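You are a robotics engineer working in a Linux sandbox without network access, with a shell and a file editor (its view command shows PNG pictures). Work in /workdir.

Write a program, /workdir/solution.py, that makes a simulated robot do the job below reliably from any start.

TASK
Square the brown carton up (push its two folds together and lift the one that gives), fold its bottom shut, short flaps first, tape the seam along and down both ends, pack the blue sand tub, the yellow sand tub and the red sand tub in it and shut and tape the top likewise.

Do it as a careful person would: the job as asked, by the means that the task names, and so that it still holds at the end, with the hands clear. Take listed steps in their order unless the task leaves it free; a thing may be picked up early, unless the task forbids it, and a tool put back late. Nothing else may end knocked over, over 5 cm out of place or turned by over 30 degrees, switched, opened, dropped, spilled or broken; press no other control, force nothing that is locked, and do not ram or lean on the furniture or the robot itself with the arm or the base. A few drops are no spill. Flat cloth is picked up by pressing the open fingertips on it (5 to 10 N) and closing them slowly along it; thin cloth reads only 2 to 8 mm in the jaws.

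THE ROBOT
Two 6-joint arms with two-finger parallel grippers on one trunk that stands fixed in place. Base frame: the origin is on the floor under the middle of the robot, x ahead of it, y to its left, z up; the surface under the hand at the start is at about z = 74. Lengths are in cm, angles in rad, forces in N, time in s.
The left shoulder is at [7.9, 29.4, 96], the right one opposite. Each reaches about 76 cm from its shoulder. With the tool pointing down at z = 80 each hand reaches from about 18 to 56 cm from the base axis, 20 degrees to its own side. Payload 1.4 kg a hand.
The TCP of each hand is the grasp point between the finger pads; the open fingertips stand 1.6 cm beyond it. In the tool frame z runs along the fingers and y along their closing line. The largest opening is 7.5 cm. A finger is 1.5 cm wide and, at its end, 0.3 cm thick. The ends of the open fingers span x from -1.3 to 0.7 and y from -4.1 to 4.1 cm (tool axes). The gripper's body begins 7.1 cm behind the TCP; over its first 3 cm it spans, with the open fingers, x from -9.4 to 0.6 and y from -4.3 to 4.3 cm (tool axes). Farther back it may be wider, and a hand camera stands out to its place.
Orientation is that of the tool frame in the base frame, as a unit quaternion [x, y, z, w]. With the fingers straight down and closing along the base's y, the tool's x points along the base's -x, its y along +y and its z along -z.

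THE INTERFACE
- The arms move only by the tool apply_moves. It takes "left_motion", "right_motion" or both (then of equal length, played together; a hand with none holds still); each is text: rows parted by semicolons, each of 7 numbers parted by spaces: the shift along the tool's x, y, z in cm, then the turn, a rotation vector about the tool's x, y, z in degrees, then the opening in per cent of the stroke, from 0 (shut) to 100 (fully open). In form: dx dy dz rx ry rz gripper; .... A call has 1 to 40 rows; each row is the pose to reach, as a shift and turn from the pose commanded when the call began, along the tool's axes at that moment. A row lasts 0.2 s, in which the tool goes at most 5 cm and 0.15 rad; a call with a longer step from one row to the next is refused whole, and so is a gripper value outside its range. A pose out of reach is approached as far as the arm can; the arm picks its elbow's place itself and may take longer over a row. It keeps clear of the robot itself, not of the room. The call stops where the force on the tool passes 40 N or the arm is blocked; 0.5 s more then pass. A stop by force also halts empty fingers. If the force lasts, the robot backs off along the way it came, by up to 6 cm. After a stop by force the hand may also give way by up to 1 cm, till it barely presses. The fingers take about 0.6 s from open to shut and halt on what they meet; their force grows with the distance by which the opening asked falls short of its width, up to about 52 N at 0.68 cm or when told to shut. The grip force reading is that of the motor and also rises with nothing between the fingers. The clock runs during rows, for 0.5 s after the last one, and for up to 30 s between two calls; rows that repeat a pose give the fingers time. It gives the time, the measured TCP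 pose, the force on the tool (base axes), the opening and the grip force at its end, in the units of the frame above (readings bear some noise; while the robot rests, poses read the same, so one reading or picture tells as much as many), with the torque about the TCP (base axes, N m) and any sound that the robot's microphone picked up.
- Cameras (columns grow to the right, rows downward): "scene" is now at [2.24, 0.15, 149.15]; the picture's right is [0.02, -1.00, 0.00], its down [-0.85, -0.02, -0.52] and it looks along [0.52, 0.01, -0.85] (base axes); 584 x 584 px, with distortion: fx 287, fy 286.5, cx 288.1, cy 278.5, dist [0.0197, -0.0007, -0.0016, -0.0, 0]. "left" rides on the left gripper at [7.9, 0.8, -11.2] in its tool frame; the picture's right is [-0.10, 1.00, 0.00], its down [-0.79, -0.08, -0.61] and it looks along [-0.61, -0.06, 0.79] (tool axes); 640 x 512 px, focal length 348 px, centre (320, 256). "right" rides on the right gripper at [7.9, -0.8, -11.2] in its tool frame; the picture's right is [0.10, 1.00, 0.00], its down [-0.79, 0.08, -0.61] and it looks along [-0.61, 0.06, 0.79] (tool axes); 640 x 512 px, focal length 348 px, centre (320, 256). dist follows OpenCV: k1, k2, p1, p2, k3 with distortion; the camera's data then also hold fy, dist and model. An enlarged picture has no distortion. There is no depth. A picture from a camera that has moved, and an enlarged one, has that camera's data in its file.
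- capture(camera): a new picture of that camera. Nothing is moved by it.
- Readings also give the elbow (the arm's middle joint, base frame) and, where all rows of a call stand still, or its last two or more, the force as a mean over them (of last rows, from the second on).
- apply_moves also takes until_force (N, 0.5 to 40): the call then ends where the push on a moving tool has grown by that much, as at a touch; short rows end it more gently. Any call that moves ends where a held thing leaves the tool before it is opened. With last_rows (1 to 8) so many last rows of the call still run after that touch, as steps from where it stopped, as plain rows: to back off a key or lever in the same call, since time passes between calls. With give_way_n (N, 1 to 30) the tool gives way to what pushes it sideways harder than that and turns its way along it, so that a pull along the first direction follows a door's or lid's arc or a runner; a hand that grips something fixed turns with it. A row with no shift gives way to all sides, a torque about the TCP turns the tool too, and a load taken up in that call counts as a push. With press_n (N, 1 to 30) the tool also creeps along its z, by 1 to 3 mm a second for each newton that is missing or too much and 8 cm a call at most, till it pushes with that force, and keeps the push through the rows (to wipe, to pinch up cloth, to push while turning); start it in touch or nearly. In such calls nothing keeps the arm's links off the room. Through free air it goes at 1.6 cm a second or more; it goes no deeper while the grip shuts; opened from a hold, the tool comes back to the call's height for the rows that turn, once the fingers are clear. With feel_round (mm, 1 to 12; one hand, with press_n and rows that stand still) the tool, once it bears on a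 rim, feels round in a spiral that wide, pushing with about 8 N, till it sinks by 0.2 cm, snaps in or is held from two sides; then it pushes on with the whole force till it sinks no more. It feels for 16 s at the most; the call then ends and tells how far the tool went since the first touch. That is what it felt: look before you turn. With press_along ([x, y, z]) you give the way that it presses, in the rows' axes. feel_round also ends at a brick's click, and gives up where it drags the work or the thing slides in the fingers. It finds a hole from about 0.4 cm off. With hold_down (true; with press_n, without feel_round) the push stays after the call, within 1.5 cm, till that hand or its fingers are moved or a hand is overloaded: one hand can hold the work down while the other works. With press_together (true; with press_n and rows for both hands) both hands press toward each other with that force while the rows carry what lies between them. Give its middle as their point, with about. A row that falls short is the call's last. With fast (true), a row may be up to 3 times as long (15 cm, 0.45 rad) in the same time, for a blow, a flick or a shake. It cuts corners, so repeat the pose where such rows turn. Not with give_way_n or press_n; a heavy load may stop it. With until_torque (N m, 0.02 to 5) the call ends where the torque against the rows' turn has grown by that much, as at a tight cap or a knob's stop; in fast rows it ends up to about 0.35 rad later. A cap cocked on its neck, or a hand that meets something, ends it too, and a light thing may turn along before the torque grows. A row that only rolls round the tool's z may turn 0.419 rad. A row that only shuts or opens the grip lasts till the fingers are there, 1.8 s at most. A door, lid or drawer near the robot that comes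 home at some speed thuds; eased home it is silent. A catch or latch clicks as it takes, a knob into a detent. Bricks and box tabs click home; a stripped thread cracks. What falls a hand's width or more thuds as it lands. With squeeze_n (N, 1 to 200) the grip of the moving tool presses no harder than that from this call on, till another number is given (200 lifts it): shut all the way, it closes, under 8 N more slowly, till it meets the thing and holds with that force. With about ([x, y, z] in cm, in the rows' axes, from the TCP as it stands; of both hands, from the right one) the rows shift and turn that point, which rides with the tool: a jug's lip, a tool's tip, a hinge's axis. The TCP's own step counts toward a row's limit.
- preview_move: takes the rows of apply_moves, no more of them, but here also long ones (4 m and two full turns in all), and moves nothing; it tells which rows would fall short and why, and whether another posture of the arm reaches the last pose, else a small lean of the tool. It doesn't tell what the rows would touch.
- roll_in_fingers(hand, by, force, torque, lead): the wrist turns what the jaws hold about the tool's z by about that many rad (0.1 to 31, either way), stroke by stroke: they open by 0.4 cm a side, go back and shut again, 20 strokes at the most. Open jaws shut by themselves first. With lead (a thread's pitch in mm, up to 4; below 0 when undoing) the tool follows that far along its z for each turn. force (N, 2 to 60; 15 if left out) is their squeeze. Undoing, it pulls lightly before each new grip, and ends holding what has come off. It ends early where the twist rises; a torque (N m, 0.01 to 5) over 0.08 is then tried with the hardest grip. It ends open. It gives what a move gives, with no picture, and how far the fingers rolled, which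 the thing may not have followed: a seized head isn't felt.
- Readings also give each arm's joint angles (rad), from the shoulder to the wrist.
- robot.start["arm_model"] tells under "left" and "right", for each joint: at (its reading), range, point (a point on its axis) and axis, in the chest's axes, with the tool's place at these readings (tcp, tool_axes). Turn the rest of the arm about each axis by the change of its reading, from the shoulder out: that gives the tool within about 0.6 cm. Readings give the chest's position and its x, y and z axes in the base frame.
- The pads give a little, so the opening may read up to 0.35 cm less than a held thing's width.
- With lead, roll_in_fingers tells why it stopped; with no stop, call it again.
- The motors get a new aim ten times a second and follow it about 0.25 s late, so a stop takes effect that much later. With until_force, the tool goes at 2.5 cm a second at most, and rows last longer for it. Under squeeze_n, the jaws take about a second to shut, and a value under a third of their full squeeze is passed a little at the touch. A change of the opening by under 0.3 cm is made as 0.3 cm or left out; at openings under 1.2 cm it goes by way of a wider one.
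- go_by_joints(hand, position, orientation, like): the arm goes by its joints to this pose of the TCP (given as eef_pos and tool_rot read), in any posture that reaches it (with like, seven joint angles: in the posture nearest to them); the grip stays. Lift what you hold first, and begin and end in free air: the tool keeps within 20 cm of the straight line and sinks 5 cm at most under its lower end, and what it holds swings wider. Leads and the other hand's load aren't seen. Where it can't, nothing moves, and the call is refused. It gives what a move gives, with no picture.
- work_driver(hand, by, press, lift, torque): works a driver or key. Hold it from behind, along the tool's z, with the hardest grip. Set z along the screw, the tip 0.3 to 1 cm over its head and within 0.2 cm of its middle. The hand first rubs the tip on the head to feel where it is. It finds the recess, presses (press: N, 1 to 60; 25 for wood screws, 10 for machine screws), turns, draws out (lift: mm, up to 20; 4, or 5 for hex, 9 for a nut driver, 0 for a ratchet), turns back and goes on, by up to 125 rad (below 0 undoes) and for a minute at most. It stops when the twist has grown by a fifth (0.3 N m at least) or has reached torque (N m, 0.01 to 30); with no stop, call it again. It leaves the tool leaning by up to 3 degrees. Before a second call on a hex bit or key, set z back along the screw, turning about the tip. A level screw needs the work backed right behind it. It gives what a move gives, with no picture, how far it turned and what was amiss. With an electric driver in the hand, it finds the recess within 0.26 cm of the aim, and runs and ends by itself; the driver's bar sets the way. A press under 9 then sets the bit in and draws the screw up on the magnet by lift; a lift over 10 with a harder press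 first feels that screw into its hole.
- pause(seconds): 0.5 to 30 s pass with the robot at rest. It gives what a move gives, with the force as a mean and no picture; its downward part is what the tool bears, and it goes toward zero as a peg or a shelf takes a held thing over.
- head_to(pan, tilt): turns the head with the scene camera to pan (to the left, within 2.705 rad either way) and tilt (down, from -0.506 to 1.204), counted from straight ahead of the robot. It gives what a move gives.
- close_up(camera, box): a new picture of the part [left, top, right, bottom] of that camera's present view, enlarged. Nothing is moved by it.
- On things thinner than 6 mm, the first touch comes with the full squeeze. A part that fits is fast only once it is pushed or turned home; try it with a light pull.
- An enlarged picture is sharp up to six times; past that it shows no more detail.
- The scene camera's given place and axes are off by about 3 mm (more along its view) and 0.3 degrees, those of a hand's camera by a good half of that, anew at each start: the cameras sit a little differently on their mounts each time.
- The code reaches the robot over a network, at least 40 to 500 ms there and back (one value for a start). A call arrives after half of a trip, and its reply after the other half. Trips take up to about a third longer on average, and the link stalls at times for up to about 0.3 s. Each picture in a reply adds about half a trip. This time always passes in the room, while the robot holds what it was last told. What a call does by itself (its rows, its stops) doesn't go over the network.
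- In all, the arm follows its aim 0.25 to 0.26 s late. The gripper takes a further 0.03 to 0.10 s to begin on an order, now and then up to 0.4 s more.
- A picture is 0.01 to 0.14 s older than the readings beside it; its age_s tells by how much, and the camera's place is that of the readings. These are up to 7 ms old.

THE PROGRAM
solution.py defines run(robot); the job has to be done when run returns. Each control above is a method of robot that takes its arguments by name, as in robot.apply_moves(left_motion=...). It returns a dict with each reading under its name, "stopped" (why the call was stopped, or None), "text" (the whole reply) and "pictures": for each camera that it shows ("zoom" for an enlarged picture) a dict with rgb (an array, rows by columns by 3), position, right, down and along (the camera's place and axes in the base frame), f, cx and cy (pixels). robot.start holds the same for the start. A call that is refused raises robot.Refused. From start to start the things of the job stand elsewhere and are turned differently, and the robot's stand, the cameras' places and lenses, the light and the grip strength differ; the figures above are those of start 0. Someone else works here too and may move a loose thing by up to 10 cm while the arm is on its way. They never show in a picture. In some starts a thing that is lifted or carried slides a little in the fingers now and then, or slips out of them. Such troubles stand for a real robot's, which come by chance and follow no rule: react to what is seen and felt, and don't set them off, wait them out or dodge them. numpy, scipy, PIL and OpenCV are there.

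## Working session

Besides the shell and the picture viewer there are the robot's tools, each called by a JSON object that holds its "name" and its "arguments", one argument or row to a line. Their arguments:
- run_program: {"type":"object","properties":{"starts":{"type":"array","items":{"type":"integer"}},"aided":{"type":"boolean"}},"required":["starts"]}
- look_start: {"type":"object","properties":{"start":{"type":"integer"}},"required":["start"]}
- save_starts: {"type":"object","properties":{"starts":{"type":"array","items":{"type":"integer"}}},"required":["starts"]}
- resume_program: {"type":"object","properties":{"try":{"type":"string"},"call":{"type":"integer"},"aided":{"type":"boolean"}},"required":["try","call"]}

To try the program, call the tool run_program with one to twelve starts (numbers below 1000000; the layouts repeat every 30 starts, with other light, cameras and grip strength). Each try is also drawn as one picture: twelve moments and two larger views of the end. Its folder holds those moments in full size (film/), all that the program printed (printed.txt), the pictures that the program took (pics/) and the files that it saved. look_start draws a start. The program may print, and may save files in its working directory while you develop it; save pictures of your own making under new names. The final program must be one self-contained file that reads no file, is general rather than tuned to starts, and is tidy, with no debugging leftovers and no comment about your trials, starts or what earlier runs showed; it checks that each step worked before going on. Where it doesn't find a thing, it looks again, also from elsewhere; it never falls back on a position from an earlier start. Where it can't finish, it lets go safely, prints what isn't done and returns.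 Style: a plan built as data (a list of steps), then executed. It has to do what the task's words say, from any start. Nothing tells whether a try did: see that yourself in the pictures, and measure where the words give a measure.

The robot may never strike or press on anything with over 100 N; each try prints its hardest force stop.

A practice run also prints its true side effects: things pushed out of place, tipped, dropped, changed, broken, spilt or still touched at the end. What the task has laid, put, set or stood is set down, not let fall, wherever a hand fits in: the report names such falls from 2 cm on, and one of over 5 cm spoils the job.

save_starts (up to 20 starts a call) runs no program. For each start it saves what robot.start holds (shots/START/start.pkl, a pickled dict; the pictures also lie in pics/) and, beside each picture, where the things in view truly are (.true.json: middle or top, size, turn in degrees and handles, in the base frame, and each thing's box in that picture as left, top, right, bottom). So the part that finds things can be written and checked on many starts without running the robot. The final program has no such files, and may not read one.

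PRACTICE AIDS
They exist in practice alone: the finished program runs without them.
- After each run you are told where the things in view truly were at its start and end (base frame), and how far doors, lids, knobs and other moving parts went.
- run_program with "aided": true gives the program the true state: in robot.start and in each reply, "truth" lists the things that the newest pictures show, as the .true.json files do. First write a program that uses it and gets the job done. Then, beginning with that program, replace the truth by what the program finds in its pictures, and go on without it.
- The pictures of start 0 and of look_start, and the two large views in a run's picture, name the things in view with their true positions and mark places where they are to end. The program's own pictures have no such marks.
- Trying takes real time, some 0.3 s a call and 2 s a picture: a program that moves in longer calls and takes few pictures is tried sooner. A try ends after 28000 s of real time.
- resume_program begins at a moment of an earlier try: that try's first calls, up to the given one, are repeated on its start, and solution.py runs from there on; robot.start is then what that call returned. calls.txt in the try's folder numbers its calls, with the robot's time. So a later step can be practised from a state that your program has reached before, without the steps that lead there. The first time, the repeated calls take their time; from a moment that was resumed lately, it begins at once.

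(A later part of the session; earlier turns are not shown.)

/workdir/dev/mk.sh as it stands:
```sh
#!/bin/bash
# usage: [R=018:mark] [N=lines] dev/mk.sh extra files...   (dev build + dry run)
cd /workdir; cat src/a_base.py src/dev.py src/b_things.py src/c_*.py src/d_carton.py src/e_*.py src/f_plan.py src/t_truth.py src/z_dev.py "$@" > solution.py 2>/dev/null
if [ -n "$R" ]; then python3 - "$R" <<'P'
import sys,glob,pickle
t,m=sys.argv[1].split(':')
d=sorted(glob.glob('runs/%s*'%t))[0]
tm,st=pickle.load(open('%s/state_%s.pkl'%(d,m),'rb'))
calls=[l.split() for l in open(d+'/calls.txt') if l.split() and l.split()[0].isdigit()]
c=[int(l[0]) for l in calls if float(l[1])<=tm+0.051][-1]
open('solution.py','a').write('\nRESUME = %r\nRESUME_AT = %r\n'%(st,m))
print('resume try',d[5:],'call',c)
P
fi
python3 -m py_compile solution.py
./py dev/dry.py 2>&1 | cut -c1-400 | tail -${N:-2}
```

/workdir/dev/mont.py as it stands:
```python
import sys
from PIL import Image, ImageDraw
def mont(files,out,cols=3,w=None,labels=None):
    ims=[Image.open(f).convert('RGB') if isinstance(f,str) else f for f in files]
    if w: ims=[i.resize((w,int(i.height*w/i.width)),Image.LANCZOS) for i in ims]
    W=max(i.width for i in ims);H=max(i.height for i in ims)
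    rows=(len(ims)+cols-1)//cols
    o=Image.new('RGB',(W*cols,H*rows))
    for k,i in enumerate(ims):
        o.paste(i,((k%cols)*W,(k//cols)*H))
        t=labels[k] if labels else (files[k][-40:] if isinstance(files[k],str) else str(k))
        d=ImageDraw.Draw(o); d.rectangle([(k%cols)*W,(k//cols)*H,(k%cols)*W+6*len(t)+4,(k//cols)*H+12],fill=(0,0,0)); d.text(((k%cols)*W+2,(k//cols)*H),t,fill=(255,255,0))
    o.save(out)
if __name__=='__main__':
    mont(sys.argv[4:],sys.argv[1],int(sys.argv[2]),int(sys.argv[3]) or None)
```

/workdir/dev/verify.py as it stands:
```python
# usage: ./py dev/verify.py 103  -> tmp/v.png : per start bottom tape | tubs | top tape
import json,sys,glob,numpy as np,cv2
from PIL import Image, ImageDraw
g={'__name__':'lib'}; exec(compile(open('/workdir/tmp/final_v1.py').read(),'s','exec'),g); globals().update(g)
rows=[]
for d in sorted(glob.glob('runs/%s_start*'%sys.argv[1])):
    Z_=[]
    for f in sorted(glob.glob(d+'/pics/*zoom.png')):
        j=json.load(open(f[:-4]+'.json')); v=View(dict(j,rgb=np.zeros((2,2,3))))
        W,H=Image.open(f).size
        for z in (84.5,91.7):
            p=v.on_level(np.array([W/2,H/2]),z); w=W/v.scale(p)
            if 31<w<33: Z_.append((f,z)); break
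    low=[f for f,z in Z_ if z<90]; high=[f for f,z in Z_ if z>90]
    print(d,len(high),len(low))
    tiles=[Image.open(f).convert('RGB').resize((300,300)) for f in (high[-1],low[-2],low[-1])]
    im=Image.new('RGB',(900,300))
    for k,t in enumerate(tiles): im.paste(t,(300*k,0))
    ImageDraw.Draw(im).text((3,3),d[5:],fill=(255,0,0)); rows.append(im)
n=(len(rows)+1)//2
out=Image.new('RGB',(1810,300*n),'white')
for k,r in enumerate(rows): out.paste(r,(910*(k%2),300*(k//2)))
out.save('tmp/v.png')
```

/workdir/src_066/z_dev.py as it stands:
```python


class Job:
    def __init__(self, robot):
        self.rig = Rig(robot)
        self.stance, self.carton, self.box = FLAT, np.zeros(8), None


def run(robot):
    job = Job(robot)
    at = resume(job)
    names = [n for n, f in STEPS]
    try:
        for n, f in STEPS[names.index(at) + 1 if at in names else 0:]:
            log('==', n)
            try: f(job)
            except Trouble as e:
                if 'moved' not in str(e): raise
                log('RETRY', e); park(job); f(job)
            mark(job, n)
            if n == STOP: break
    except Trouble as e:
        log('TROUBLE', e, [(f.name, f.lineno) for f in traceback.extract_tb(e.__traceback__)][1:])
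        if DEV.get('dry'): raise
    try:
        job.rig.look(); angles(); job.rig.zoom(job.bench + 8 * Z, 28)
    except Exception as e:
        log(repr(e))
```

```bash
cd /workdir; cat src/dev.py src/t_truth.py src/z_dev.py tmp/o3.py
```

```text
# ---------------------------------------------------------------- DEV
import pickle, os, sys, traceback
LOG = open('log.txt', 'a', buffering=1) if __name__ != 'lib' else sys.stdout
TRUTH = {}
DEV = dict(quiet=0, time=0, margin=9)


def log(*a):
    print(*a, file=LOG)


def dev_start(start):
    if 'arm_model' not in start:
        start = dict(start, arm_model=ARM0)
        start.setdefault('chest position', [0, 0, 96])
    if not all(h in start.get('pictures', {}) for h in HANDS):
        d = dict(rgb=0, position=[0, 0, 0], right=X, down=Y, along=Z, f=1, cx=0, cy=0)
        start = dict(start, pictures=dict(left=d, right=d))
    return start


def dev_read(rig, r):
    DEV['time'] = r.get('time', DEV['time']); DEV['rig'] = rig
    for x in r.get('truth') or []:
        TRUTH[x['name']] = x
    DEV['heard'] = ''.join(l[7:] for l in r.get('text', '').split('\n') if l.startswith('heard:'))
    if r.get('truth'): DEV['fresh'] = {x['name']: x for x in r['truth']}


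def dev_row(arm, q, margin):
    if margin < DEV['margin']:
        DEV['margin'] = margin; DEV['margin_q'] = (arm.name[0], np.round(q, 2).tolist(), f1(arm.fk(q)[0]))


def dev_closest(arm, p, fit):
    a = math.degrees(norm(fit.fun[3:]) / 5)
    if a > DEV.get('bent', (0,))[0]: DEV['bent'] = (round(a, 1), arm.name[0], f1(p), np.round(fit.x, 2).tolist())


def f1(v):
    return '(' + ' '.join('%.1f' % x for x in v) + ')'


def dev_moved(rig, part, r):
    extra = [l for l in r['text'].split('\n') if l and not l.startswith(('time', 'stops so far', 'stopped in', 'left_', 'right_', 'chest', 'head', 'left joints', 'right joints', 'truth'))]
    if not DEV['quiet'] or r['stopped'] or any(not e.startswith('heard') for e in extra):
        log('t%.0f' % r['time'], *['%s %s e%s%s w%.1f' % (a.name[0], f1(a.goal()), f1(a.at() - a.goal()), ' F' + f1(a.force) + 'lag %.1f*%.2f' % (norm(a.command[0] - a.fk(a.q)[0]), DEV['share'][a.name]) if a.force.any() else '', a.width) for a in part], r['stopped'] or '', *extra)


def dev_follow(rig, ways, row, extras):
    if not DEV.get('dry'):
        log('   F', *['%s miss %s extra %s' % (h[0], f1(w.p - rig.arms[h].at()), f1(extras[h])) for h, w in zip(ways, row)])


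def angles():
    if not TRUTH: return
    ab = lambda n: ''.join(w[0].upper() if w == 'back' else w[0] for w in n.split()[2:])
    c = TRUTH.get('brown carton', {})
    log('   ANG', ' '.join('%s=%.0f' % (ab(n), t['now']) for n, t in sorted(TRUTH.items()) if 'now' in t), c.get('centre'), c.get('yaw'), c.get('tilt'))


def dev_trouble(e):
    log('TROUBLE', e, [(f.name, f.lineno) for f in traceback.extract_tb(e.__traceback__)][1:])
    log('   BENT', *DEV.pop('bent', ()))
    if DEV.get('dry'): raise RuntimeError(e)
    DEV['quiet'] = 0
    try: DEV['rig'].zoom(vec(48, -22, 84), 32); angles()
    except Exception: pass


def mark(job, name):
    rig = job.rig
    log('MARK', name, DEV['time'])
    if DEV.get('bent', (0,))[0] > 1: log('   BENT', *DEV['bent'])
    DEV['bent'] = (0,)
    st = dict(job={k: v for k, v in job.__dict__.items() if k != 'rig'}, blocks=rig.blocks,
              arms={h: {k: getattr(a, k) for k in 'camera dq dp point command aim grip force q adrift'.split()} for h, a in rig.arms.items()})
    def plain(x):
        if isinstance(x, dict): return {k: plain(v) for k, v in x.items()}
        if isinstance(x, View): return None
        if isinstance(x, tuple) and hasattr(x, '_fields'): return ('NT', type(x).__name__, [plain(v) for v in x])
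        if isinstance(x, list): return [plain(v) for v in x]
        return x
    with open('state_%s.pkl' % name, 'wb') as f:
        pickle.dump((DEV['time'], pickle.dumps(plain(st))), f)
    return name == STOP


def resume(job):
    if 'RESUME' not in globals():
        return 0
    def rich(x):
        if isinstance(x, dict): return {k: rich(v) for k, v in x.items()}
        if isinstance(x, tuple) and len(x) == 3 and isinstance(x[0], str) and x[0] == 'NT': return globals()[x[1]](*[rich(v) for v in x[2]])
        if isinstance(x, list): return [rich(v) for v in x]
        return x
    st = rich(pickle.loads(RESUME))
    job.__dict__.update(st['job']); job.rig.blocks = st['blocks']
    for h, d in st['arms'].items():
        job.rig.arms[h].__dict__.update(d)
    job.rig.face(*HEAD_POSES[0])
    return int(RESUME_AT) + 1


ARM0 = {'left': {'at': [0.32498, 0.30177, 0.0, 1.58598, 1.25926, 1.56957, 0.32655], 'range': [[-2.58309, 3.01942], [-1.53589, 2.05949], [0.0, 0.0], [0.03491, 3.05433], [-1.53589, 1.53589], [0.03491, 3.10669], [-2.05949, 2.05949]], 'point': [[6.0, 30.0, -4.09], [7.89, 29.36, 0.0], [7.89, 29.36, 0.0], [15.33, 26.85, 25.21], [39.16, 18.82, 23.27], [42.87, 17.58, 15.85], [39.11, 18.84, 12.34]], 'axis': [[0.0, 0.0, -1.0], [0.3194, 0.9476, 0.0], [0.0, 0.0, 0.0], [0.3194, 0.9476, 0.0], [0.3194, 0.9476, 0.0], [0.9476, -0.3193, -0.0055], [0.0055, -0.0006, 1.0]], 'slides': [False, False, False, False, False, False, False], 'tcp': [34.63, 18.84, -0.74], 'tool_axes': [[-1.0, -0.0014, 0.0055], [-0.0014, 1.0, 0.0006], [-0.0055, 0.0006, -1.0]]}, 'right': {'at': [0.59376, 0.36722, 0.0, 1.49767, 1.27531, 1.56678, 0.59446], 'range': [[-2.58309, 3.01942], [-1.53589, 2.05949], [0.0, 0.0], [0.03491, 3.05433], [-1.53589, 1.53589], [0.03491, 3.10669], [-2.05949, 2.05949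]], 'point': [[6.0, -30.0, -4.09], [7.66, -28.88, 0.0], [7.66, -28.88, 0.0], [15.51, -23.58, 24.64], [36.39, -9.48, 23.28], [39.67, -7.27, 15.89], [36.39, -9.47, 12.35]], 'axis': [[0.0, 0.0, 1.0], [-0.5595, 0.8288, 0.0], [0.0, 0.0, 0.0], [-0.5595, 0.8288, 0.0], [-0.5595, 0.8288, 0.0], [-0.8288, -0.5595, -0.0015], [-0.001, 0.0042, -1.0]], 'slides': [False, False, False, False, False, False, False], 'tcp': [31.98, -9.41, -0.74], 'tool_axes': [[-1.0, 0.0007, 0.001], [0.0007, 1.0, 0.0042], [-0.001, 0.0042, -1.0]]}}


def carton_parts(x, now):
    R = Rotation.from_rotvec(x[3:6]).as_matrix(); u, w, m = R[:, 0], R[:, 1], R[:, 2]
    d, e = cos(x[6]) * u + sin(x[6]) * m, -sin(x[6]) * u + cos(x[6]) * m
    out = {}
    for name, c, inward, h, ax in (('front', -7.5 * d, m, 5.05, u), ('back', 7.5 * d, -m, 5.05, u), ('left', -11 * u, -e, 4.7, d), ('right', 11 * u, e, 4.7, d)):
        c = x[:3] + c - 0.175 * inward
        out['brown carton' + ('' if name == 'front' else ' %s wall' % name)] = (c, None if name == 'front' else w)
        for end, k in (('top', 1), ('bottom', -1)):
            n = 'brown carton %s %s flap' % (name, end); f = now.get(n, 0)
            out[n] = (c + k * (h + 3.75 * cos(f)) * w + 3.75 * sin(f) * inward, ax)
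    return out


def carton_fit(quiet=False):
    T = {k: t for k, t in DEV.get('fresh', {}).items() if 'brown carton' in k and 'inside' not in k and 'centre' in t}
    if DEV.get('dry') or len(T) < 3: return
    now = {k: t['now'] for k, t in T.items() if 'now' in t}
    def res(x):
        P = carton_parts(x, now); r = [0.003 * (x[6] - 90)]
        for k, t in T.items():
            r += list(P[k][0] - t['centre'])
            if 'axis' in t: r += list(10 * np.cross(P[k][1], t['axis']))
            if k.endswith('wall'): r.append(0.3 * (x[6] - (180 - t['now'] if 'back' in k else t['now'])))
        return r
    c0 = np.mean([t['centre'] for t in T.values()], 0)
    fit = min((least_squares(res, np.r_[c0, rotvec(turn(Z, yaw) @ turn(X, p)), 60]) for p in (0, -90, 180, 90) for yaw in (-90,)), key=lambda f: f.cost)
    x = fit.x; R = Rotation.from_rotvec(x[3:6]).as_matrix()
    s = R[:, 0] * np.sign(R[1, 0])
    if not quiet:
        log('   CARTON', f1(x[:3]), 'yaw %.0f roll %.0f' % (heading(s), math.degrees(math.asin(s[2]))), 'pitch %.0f' % math.degrees(math.atan2(R[:, 1] @ toward(heading(s) - 90), R[2, 1])), 'a %.0f' % x[6])
    return x[:3], heading(s), x[6]


def dev_carton(view, evidence, stance, values, fits):
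    t = carton_fit(True)
    err = '' if t is None else 'err %s yaw %.1f skew %.0f' % (f1((carton_axes(stance, *values[:4])[0] - t[0])), values[2] - t[1], t[2])
    log('   BOX', stance, f1(values), 'misfit', ' '.join('%.2f' % f[1] for f in fits), err)
    dev_overlay('box', view, evidence, carton_shape(stance, values))
    angles()


def dev_overlay(name, view, evidence, parts):
    im = view.rgb.copy(); im[evidence == 0] //= 2
    for P in parts: cv2.polylines(im, [cv2.convexHull(np.round(view.pixel(P) * 16).astype(np.int32))], True, (0, 255, 0), 1, cv2.LINE_AA, 4)
    cv2.imwrite('%s_%04d.jpg' % (name, DEV['time']), im[..., ::-1])


def dev_seen(name, p, yaw=None):
    t = DEV.get('fresh', {}).get(name)
    log('   SEEN', name, DEV.pop('like', ''), f1(p[:2]), '' if t is None else 'err ' + f1(np.array(p[:2]) - t['centre'][:2]) + ('' if yaw is None else ' %.1f' % (yaw - t['yaw'])))


def gun_truth(job, seam):
    t = DEV.get('fresh', {}).get('red tape gun')
    if t and not DEV.get('dry'):
        p, R = seam.arm.fk(seam.arm.q)
        c = p + R @ ((vec(-3.8, -0.95, 0) - job.grasp.place) @ job.grasp.axes)
        e = vec(*t['centre']) - c
        log('   GUN true-model s %.1f n %.1f z %.1f' % (e @ seam.s, e @ seam.n, e[2]), t.get('yaw'), t.get('tilt'))


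STOP, DEV_ONCE = None, 0
STOP, DEV_ONCE = None, 4
_resume = resume
def resume(job):
    k = _resume(job)
    if DEV.get('dry'): return k
    for arm in job.rig.arms.values():
        arm.grip = 0.0 if arm.width < 1 else 100.0
        arm.settle()
    print('red packed?', is_packed(job, 'red'), 'yellow?', is_packed(job, 'yellow'))
    return k
```

```bash
cd /workdir; sed -i 's/    print(d,len(high),len(low))/    print(d,len(high),len(low))\n    if not high or len(low)<2: continue/' dev/verify.py; ./py dev/verify.py 104; ls runs/104_start138/pics/*.png | xargs -n1 basename | awk -F_ '$1>250 && $1<480' | tr '\n' ' '
```

```text
runs/104_start132 3 6
runs/104_start133 3 6
runs/104_start134 3 6
runs/104_start135 3 6
runs/104_start136 3 6
runs/104_start137 3 1
runs/104_start138 5 6
runs/104_start139 3 8
251_scene.png 252_zoom.png 253_scene.png 254_zoom.png 256_right.png 268_scene.png 269_zoom.png 270_scene.png 271_zoom.png 272_scene.png 273_zoom.png 276_zoom.png 280_scene.png 281_zoom.png 286_scene.png 287_zoom.png 288_scene.png 289_zoom.png 290_scene.png 291_zoom.png 293_right.png 298_zoom.png 301_scene.png 302_zoom.png 305_zoom.png 330_scene.png 331_zoom.png 332_zoom.png 333_scene.png 334_zoom.png 335_scene.png 336_zoom.png 337_scene.png 338_zoom.png 339_scene.png 340_zoom.png 343_zoom.png 347_scene.png 348_zoom.png 353_scene.png 354_zoom.png 355_scene.png 356_zoom.png 357_scene.png 358_zoom.png 360_right.png 365_zoom.png 368_scene.png 369_zoom.png 372_zoom.png 398_scene.png 399_zoom.png 400_zoom.png 401_scene.png 402_zoom.png 403_scene.png 404_zoom.png 405_scene.png 406_zoom.png 407_scene.png 408_zoom.png 412_zoom.png 416_scene.png 417_zoom.png 422_scene.png 423_zoom.png 424_scene.png 425_zoom.png 426_scene.png 427_zoom.png 429_right.png 434_zoom.png 437_scene.png 438_zoom.png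 441_zoom.png 
```

View /workdir/tmp/v.png

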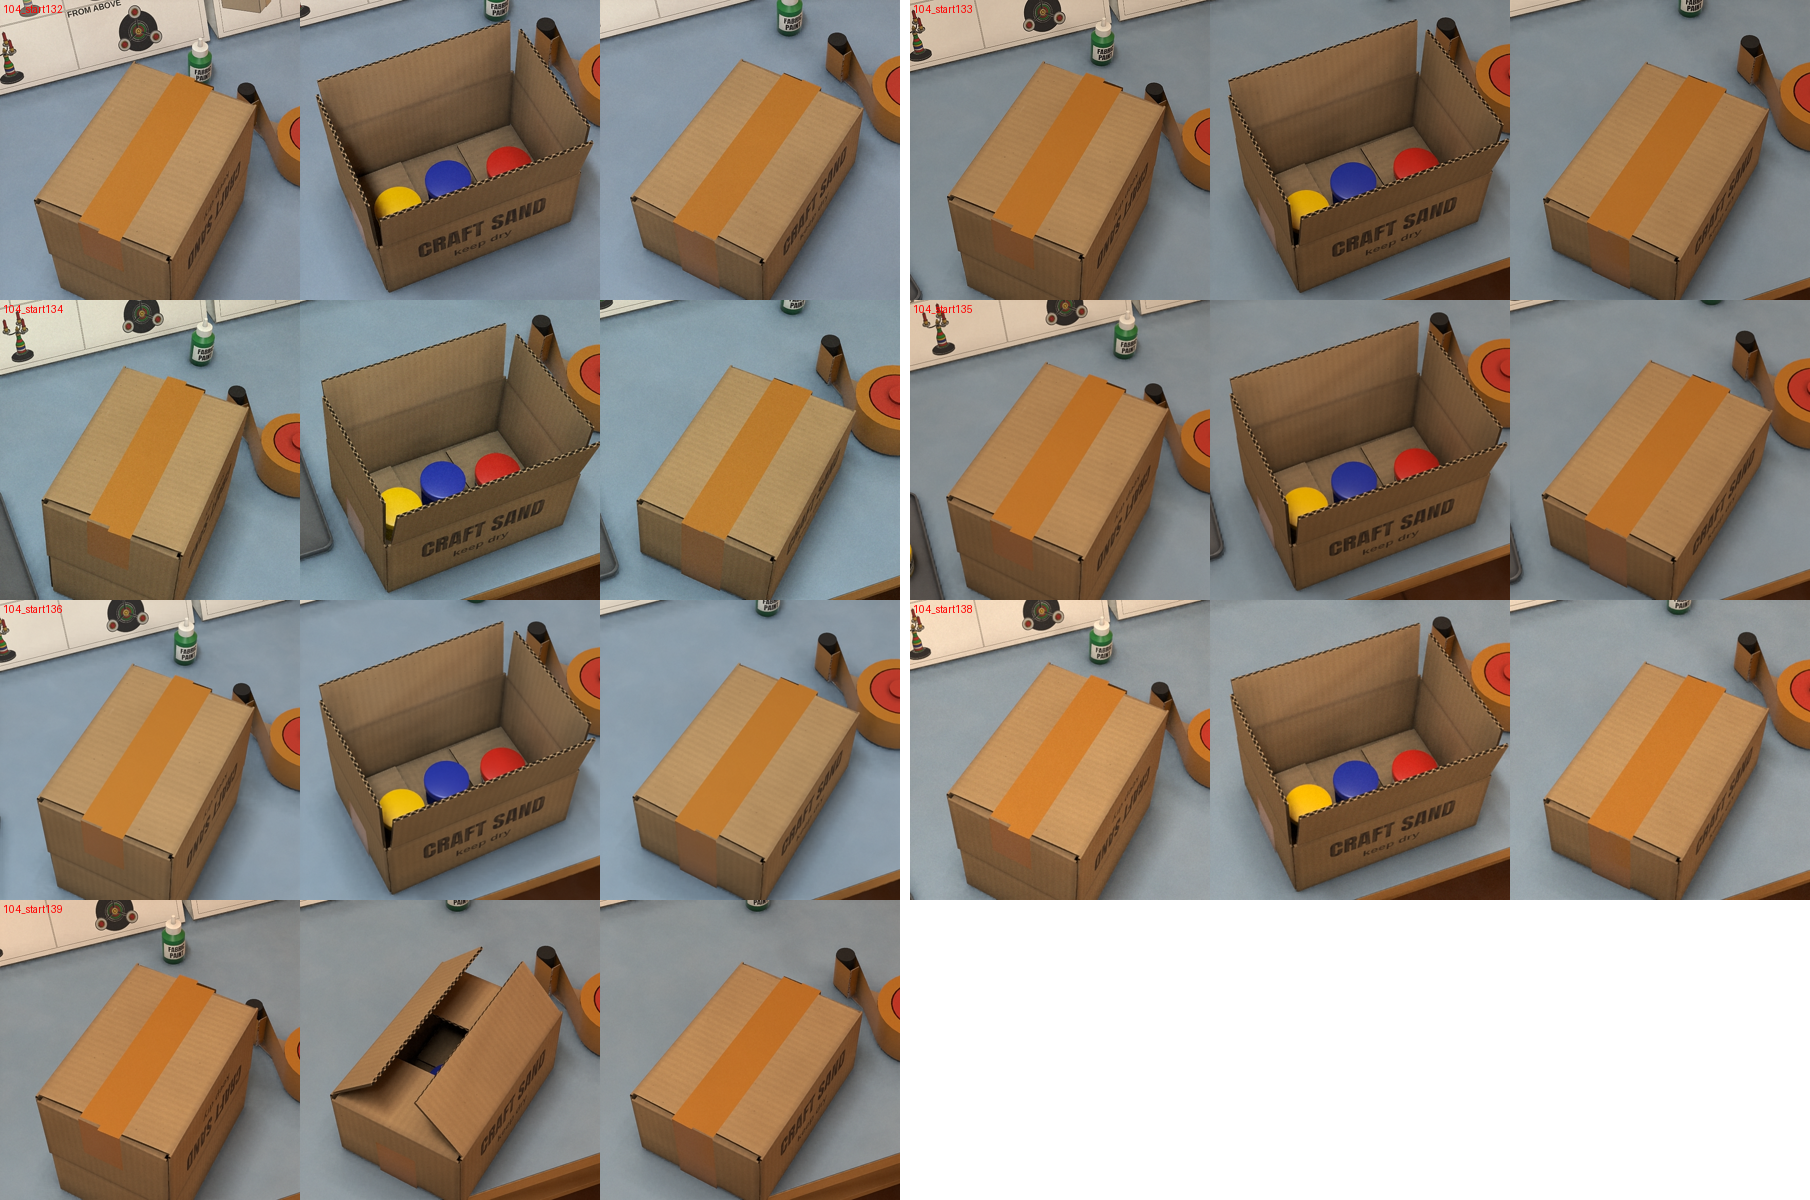

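```bash
cd /workdir; D=runs/104_start138/pics; ./py dev/mont.py tmp/m.png 4 450 $D/302_zoom.png $D/305_zoom.png $D/331_zoom.png $D/336_zoom.png $D/369_zoom.png $D/372_zoom.png $D/399_zoom.png $D/404_zoom.png $D/438_zoom.png $D/441_zoom.png $D/402_zoom.png $D/401_scene.png; sed -n 262,360p runs/104_start138/calls.txt | tr '\n' ';'
```

```text
262 544.6 s apply_moves;263 547.5 s apply_moves;264 547.5 s capture;265 547.6 s close_up;266 555.6 s apply_moves;267 556.6 s pause;268 556.7 s close_up;269 558.3 s apply_moves;270 559.4 s apply_moves;271 560.2 s apply_moves;272 561.0 s apply_moves;273 562.0 s apply_moves;274 564.7 s apply_moves;275 565.7 s apply_moves;276 566.7 s apply_moves;277 569.6 s apply_moves;278 570.6 s apply_moves;279 571.6 s apply_moves;280 572.5 s apply_moves;281 573.5 s apply_moves;282 574.5 s apply_moves;283 575.5 s apply_moves;284 582.3 s apply_moves;285 590.7 s apply_moves;286 592.3 s apply_moves;287 593.1 s apply_moves;288 593.9 s apply_moves;289 595.0 s apply_moves;290 596.2 s apply_moves;291 601.0 s apply_moves;292 601.0 s capture;293 601.2 s close_up;294 601.8 s close_up;295 601.9 s capture;296 602.0 s close_up;297 602.6 s capture;298 602.8 s close_up;299 603.0 s capture;300 603.0 s close_up;301 603.3 s capture;302 603.4 s close_up;303 612.3 s apply_moves;304 615.9 s apply_moves;305 615.9 s close_up;306 619.0 s apply_moves;307 619.9 s apply_moves;308 622.2 s apply_moves;309 622.3 s capture;310 622.4 s close_up;311 623.8 s apply_moves;312 626.0 s apply_moves;313 632.6 s apply_moves;314 636.2 s apply_moves;315 636.2 s capture;316 636.3 s close_up;317 636.9 s capture;318 637.0 s close_up;319 637.5 s capture;320 637.6 s close_up;321 642.9 s apply_moves;322 643.0 s capture;323 644.4 s apply_moves;324 646.0 s apply_moves;325 647.3 s apply_moves;326 654.3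 s apply_moves;327 654.4 s close_up;328 655.9 s apply_moves;329 658.6 s apply_moves;330 658.7 s capture;331 658.8 s close_up;332 668.0 s apply_moves;333 669.0 s pause;334 669.1 s close_up;335 670.6 s apply_moves;336 671.8 s apply_moves;337 672.8 s apply_moves;338 673.6 s apply_moves;339 674.3 s apply_moves;340 677.2 s apply_moves;341 678.2 s apply_moves;342 679.1 s apply_moves;343 682.1 s apply_moves;344 683.1 s apply_moves;345 684.0 s apply_moves;346 685.0 s apply_moves;347 686.0 s apply_moves;348 687.0 s apply_moves;349 688.0 s apply_moves;350 689.0 s apply_moves;351 695.6 s apply_moves;352 702.3 s apply_moves;353 703.8 s apply_moves;354 704.6 s apply_moves;355 705.4 s apply_moves;356 706.3 s apply_moves;357 711.7 s apply_moves;358 712.5 s go_by_joints;359 712.5 s capture;360 712.6 s close_up;
```

View /workdir/tmp/m.png

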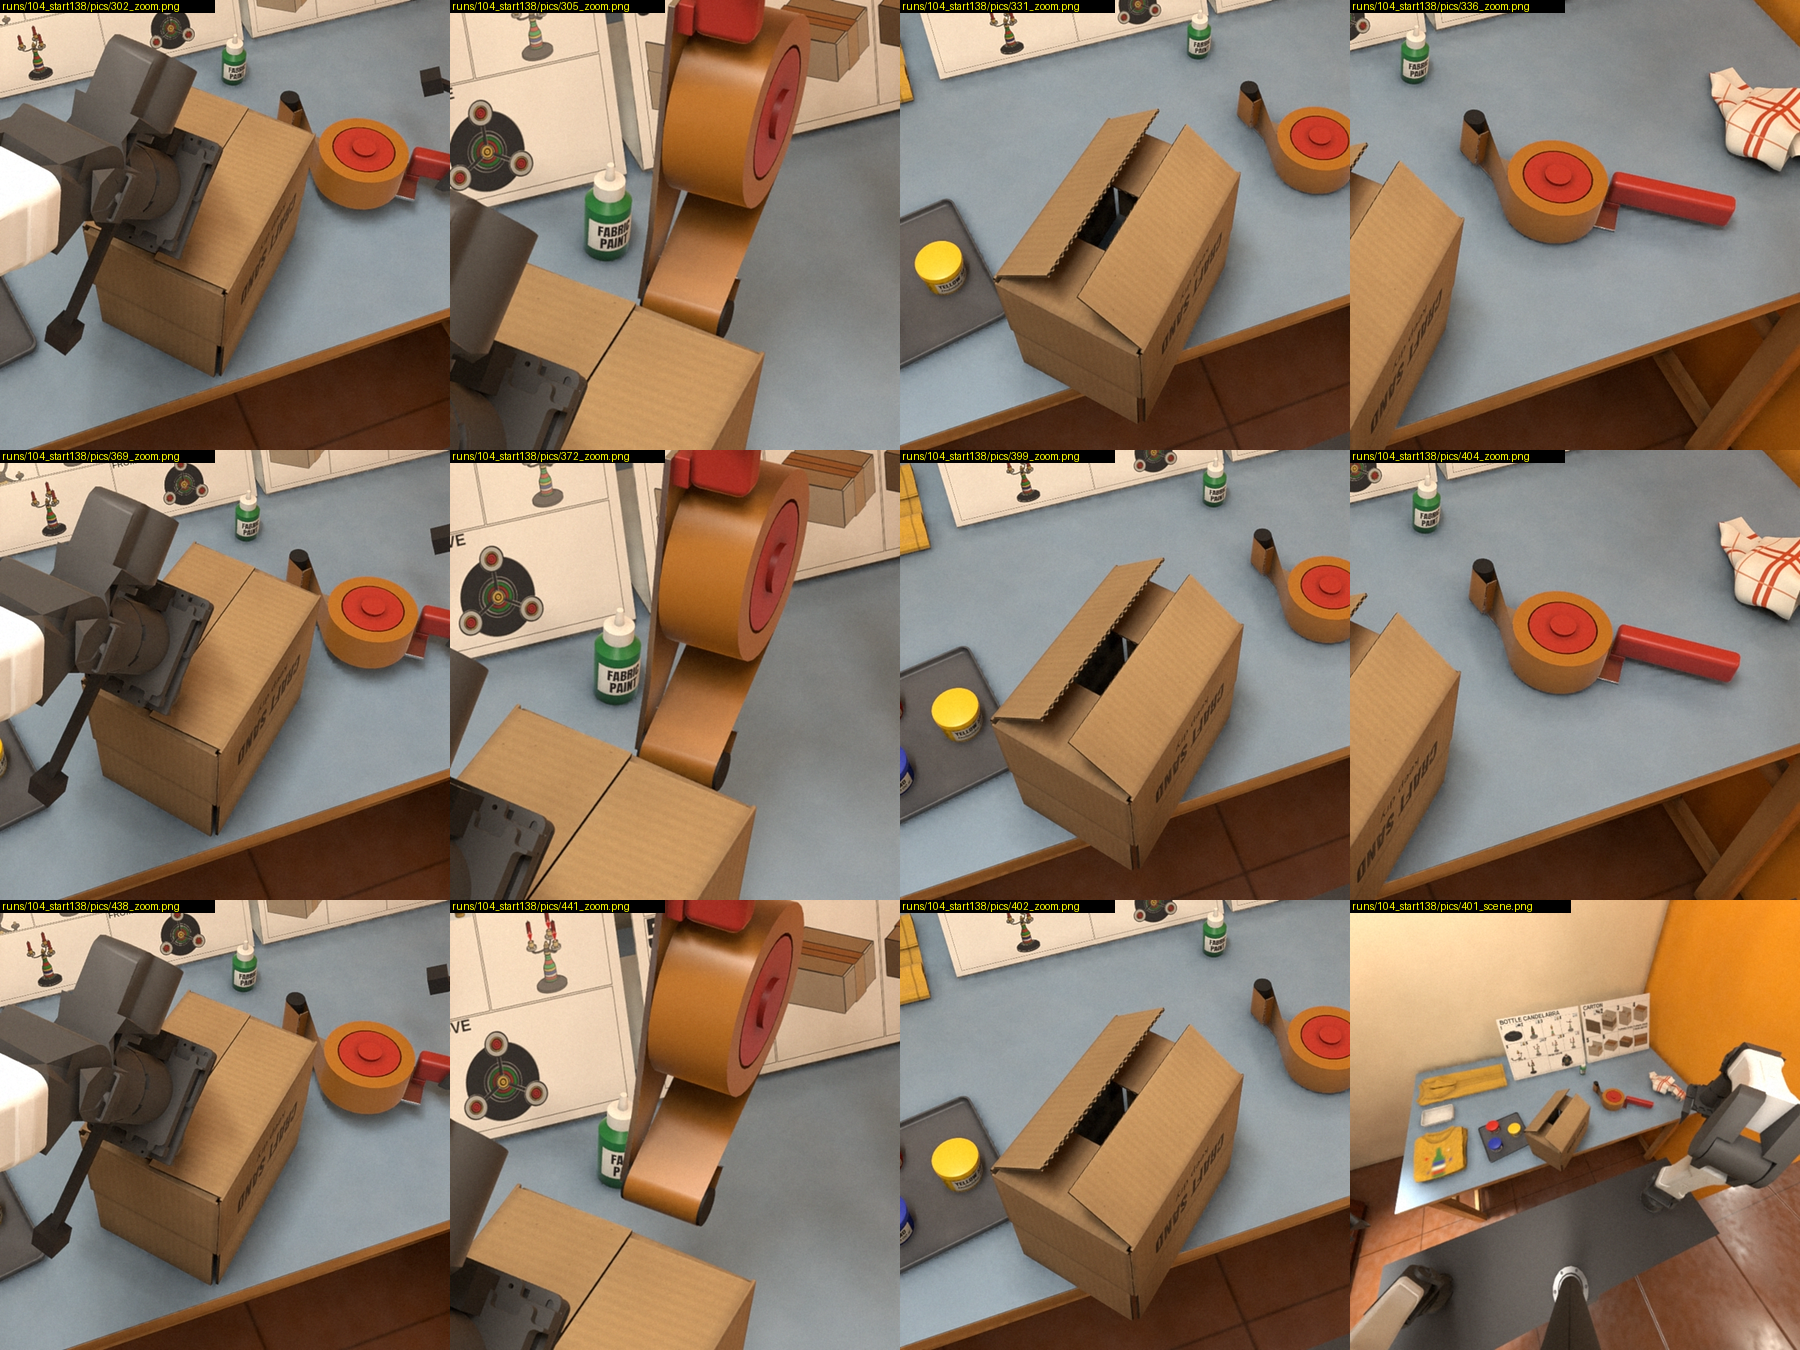

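```bash
cd /workdir
cat tmp/o.py; dev/mk.sh tmp/o.py
```

```text
STOP, DEV_ONCE = None, 4
The carton is packed and taped.
DRY OK arms gap 1.7 time 898 cpu 15.0
```

{"name": "run_program", "arguments": {
  "starts": [137,138],
  "aided": true
}}

```text
start 137: the program ran to its end; ended at 1244 s after 625 calls; force stops 0; side effects: none; picture: runs/105_start137/film.png
truly, at the start (base frame, cm): brown carton middle [54.2, -23.5, 74.2], turned -105.0 degrees; blue sand tub middle [49.8, 7.0, 76.5], turned -88.0 degrees; brown carton inside top [49.9, -22.3, 81.8], turned -105.0 degrees; yellow sand tub middle [55.7, -0.9, 76.5], turned -51.0 degrees; red sand tub middle [58.8, 8.5, 76.5], turned -81.0 degrees; order tray middle [55.2, 4.0, 74.6], turned -69.0 degrees; brown carton left bottom flap middle [47.0, -17.9, 74.8], turned to 0.0 degrees (shut 90.0, open 0.0); brown carton front bottom flap middle [45.7, -21.2, 74.2], turned to 0.0 degrees (shut 90.0, open 0.0); brown carton back bottom flap middle [41.7, -35.6, 75.1], turned to 0.0 degrees (shut 90.0, open 0.0); brown carton left wall middle [55.2, -20.1, 74.8], turned to 2.0 degrees (shut 90.0, open 0.0); folded yellow t-shirt middle [56.8, 30.8, 77.1], turned -89.0 degrees; folded yellow t-shirt middle [57.9, 30.1, 75.0], turned -91.0 degrees; brown carton back wall middle [50.3, -38.0, 75.1], turned to 178.0 degrees (shut 90.0, open 0.0); brown carton left top flap middle [63.3, -22.3, 74.8], turned to 0.0 degrees (shut 90.0, open 0.0); brown carton front top flap middle [62.8, -25.8, 74.2], turned to 0.0 degrees (shut 90.0, open 0.0)
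truly, at the end (base frame, cm): brown carton middle [56.3, -19.4, 79.2], turned -50.0 degrees; red sand tub middle [54.5, -30.3, 76.8], turned -162.0 degrees; brown carton back wall middle [44.7, -29.5, 79.2], turned to 91.1 degrees (shut 90.0, open 0.0); brown carton back top flap middle [47.7, -27.0, 84.3], turned to 90.2 degrees (shut 90.0, open 0.0); folded yellow t-shirt middle [56.8, 30.8, 77.1], turned -89.0 degrees; brown carton left top flap middle [45.8, -18.8, 83.9], turned to 89.9 degrees (shut 90.0, open 0.0); brown carton right top flap middle [55.2, -30.1, 83.9], turned to 89.9 degrees (shut 90.0, open 0.0); brown carton back bottom flap middle [47.7, -27.0, 74.2], turned to 90.0 degrees (shut 90.0, open 0.0); folded yellow t-shirt middle [57.9, 30.1, 75.0], turned -91.0 degrees; brown carton left wall middle [43.3, -15.9, 79.2], turned to 88.9 degrees (shut 90.0, open 0.0)
truly, parts that move: brown carton left bottom flap turns from 90 (shut) to 0 (open) degrees: 0 at the start, -0.4 to 141.2 on the way, 89.7 at the end; brown carton front bottom flap turns from 90 (shut) to 0 (open) degrees: 0 at the start, -34.9 to 90.3 on the way, 90 at the end; brown carton back bottom flap turns from 90 (shut) to 0 (open) degrees: 0 at the start, -19.3 to 90.4 on the way, 90 at the end; brown carton left wall turns from 90 (shut) to 0 (open) degrees: 2 at the start, 2 to 135 on the way, 88.9 at the end; brown carton back wall turns from 90 (shut) to 0 (open) degrees: 178 at the start, 45 to 178 on the way, 91.1 at the end; brown carton left top flap turns from 90 (shut) to 0 (open) degrees: 0 at the start, 0 to 120.7 on the way, 89.9 at the end; brown carton front top flap turns from 90 (shut) to 0 (open) degrees: 0 at the start, -23.5 to 90.3 on the way, 90.2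 at the end; brown carton right bottom flap turns from 90 (shut) to 0 (open) degrees: -0 at the start, -0.1 to 151.2 on the way, 89.7 at the end
The carton is packed and taped.

start 138: the program ran to its end; ended at 1227 s after 612 calls; force stops 0; side effects: none; picture: runs/105_start138/film.png
truly, at the start (base frame, cm): blue sand tub middle [46.9, 14.5, 76.5], turned -98.0 degrees; brown carton inside top [42.9, -18.3, 81.8], turned -89.0 degrees; yellow sand tub middle [51.4, 5.8, 76.5], turned -61.0 degrees; red sand tub middle [56.1, 14.5, 76.5], turned -92.0 degrees; brown carton left bottom flap middle [38.9, -14.8, 74.8], turned to 0.0 degrees (shut 90.0, open 0.0); brown carton front bottom flap middle [38.5, -18.3, 74.2], turned to 0.0 degrees (shut 90.0, open 0.0); brown carton left wall middle [47.3, -14.7, 74.8], turned to 2.0 degrees (shut 90.0, open 0.0); brown carton back bottom flap middle [38.7, -33.3, 75.1], turned to 0.0 degrees (shut 90.0, open 0.0); brown carton back wall middle [47.6, -33.2, 75.1], turned to 178.0 degrees (shut 90.0, open 0.0); brown carton left top flap middle [55.8, -14.6, 74.8], turned to 0.0 degrees (shut 90.0, open 0.0); brown carton front top flap middle [56.3, -18.1, 74.2], turned to 0.0 degrees (shut 90.0, open 0.0); brown carton back top flap middle [56.4, -33.1, 75.1], turned to 0.0 degrees (shut 90.0, open 0.0); folded yellow t-shirt middle [51.8, 35.8, 77.1], turned -89.0 degrees; folded yellow t-shirt middle [52.9, 35.1, 75.0], turned -91.0 degrees; order tray middle [51.7, 10.6, 74.6], turned -80.0 degrees
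truly, at the end (base frame, cm): red sand tub middle [51.3, -27.1, 76.8], turned -105.0 degrees; brown carton back wall middle [41.5, -27.0, 79.2], turned to 91.1 degrees (shut 90.0, open 0.0); folded yellow t-shirt middle [51.8, 35.8, 77.1], turned -89.0 degrees; brown carton back top flap middle [44.5, -24.5, 84.3], turned to 90.2 degrees (shut 90.0, open 0.0); folded yellow t-shirt middle [52.9, 35.1, 75.0], turned -91.0 degrees; brown carton right top flap middle [52.0, -27.6, 83.9], turned to 90.0 degrees (shut 90.0, open 0.0); brown carton left top flap middle [42.6, -16.3, 83.9], turned to 90.0 degrees (shut 90.0, open 0.0); brown carton right wall middle [54.5, -30.5, 79.2], turned to 88.9 degrees (shut 90.0, open 0.0)
truly, parts that move: brown carton left bottom flap turns from 90 (shut) to 0 (open) degrees: 0 at the start, 0 to 145.5 on the way, 89.7 at the end; brown carton front bottom flap turns from 90 (shut) to 0 (open) degrees: 0 at the start, -35.2 to 90.3 on the way, 89.9 at the end; brown carton left wall turns from 90 (shut) to 0 (open) degrees: 2 at the start, 2 to 135 on the way, 88.9 at the end; brown carton back bottom flap turns from 90 (shut) to 0 (open) degrees: 0 at the start, -20.1 to 90.3 on the way, 90 at the end; brown carton back wall turns from 90 (shut) to 0 (open) degrees: 178 at the start, 45 to 178 on the way, 91.1 at the end; brown carton left top flap turns from 90 (shut) to 0 (open) degrees: 0 at the start, 0 to 127 on the way, 90 at the end; brown carton front top flap turns from 90 (shut) to 0 (open) degrees: 0 at the start, -22.8 to 90.3 on the way, 90.3 at the end; brown carton back top flap turns from 90 (shut) to 0 (open) degrees: 0 at the start, -34.3 to 90.3 on the way, 90.2 at the end
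The carton is packed and taped.
```

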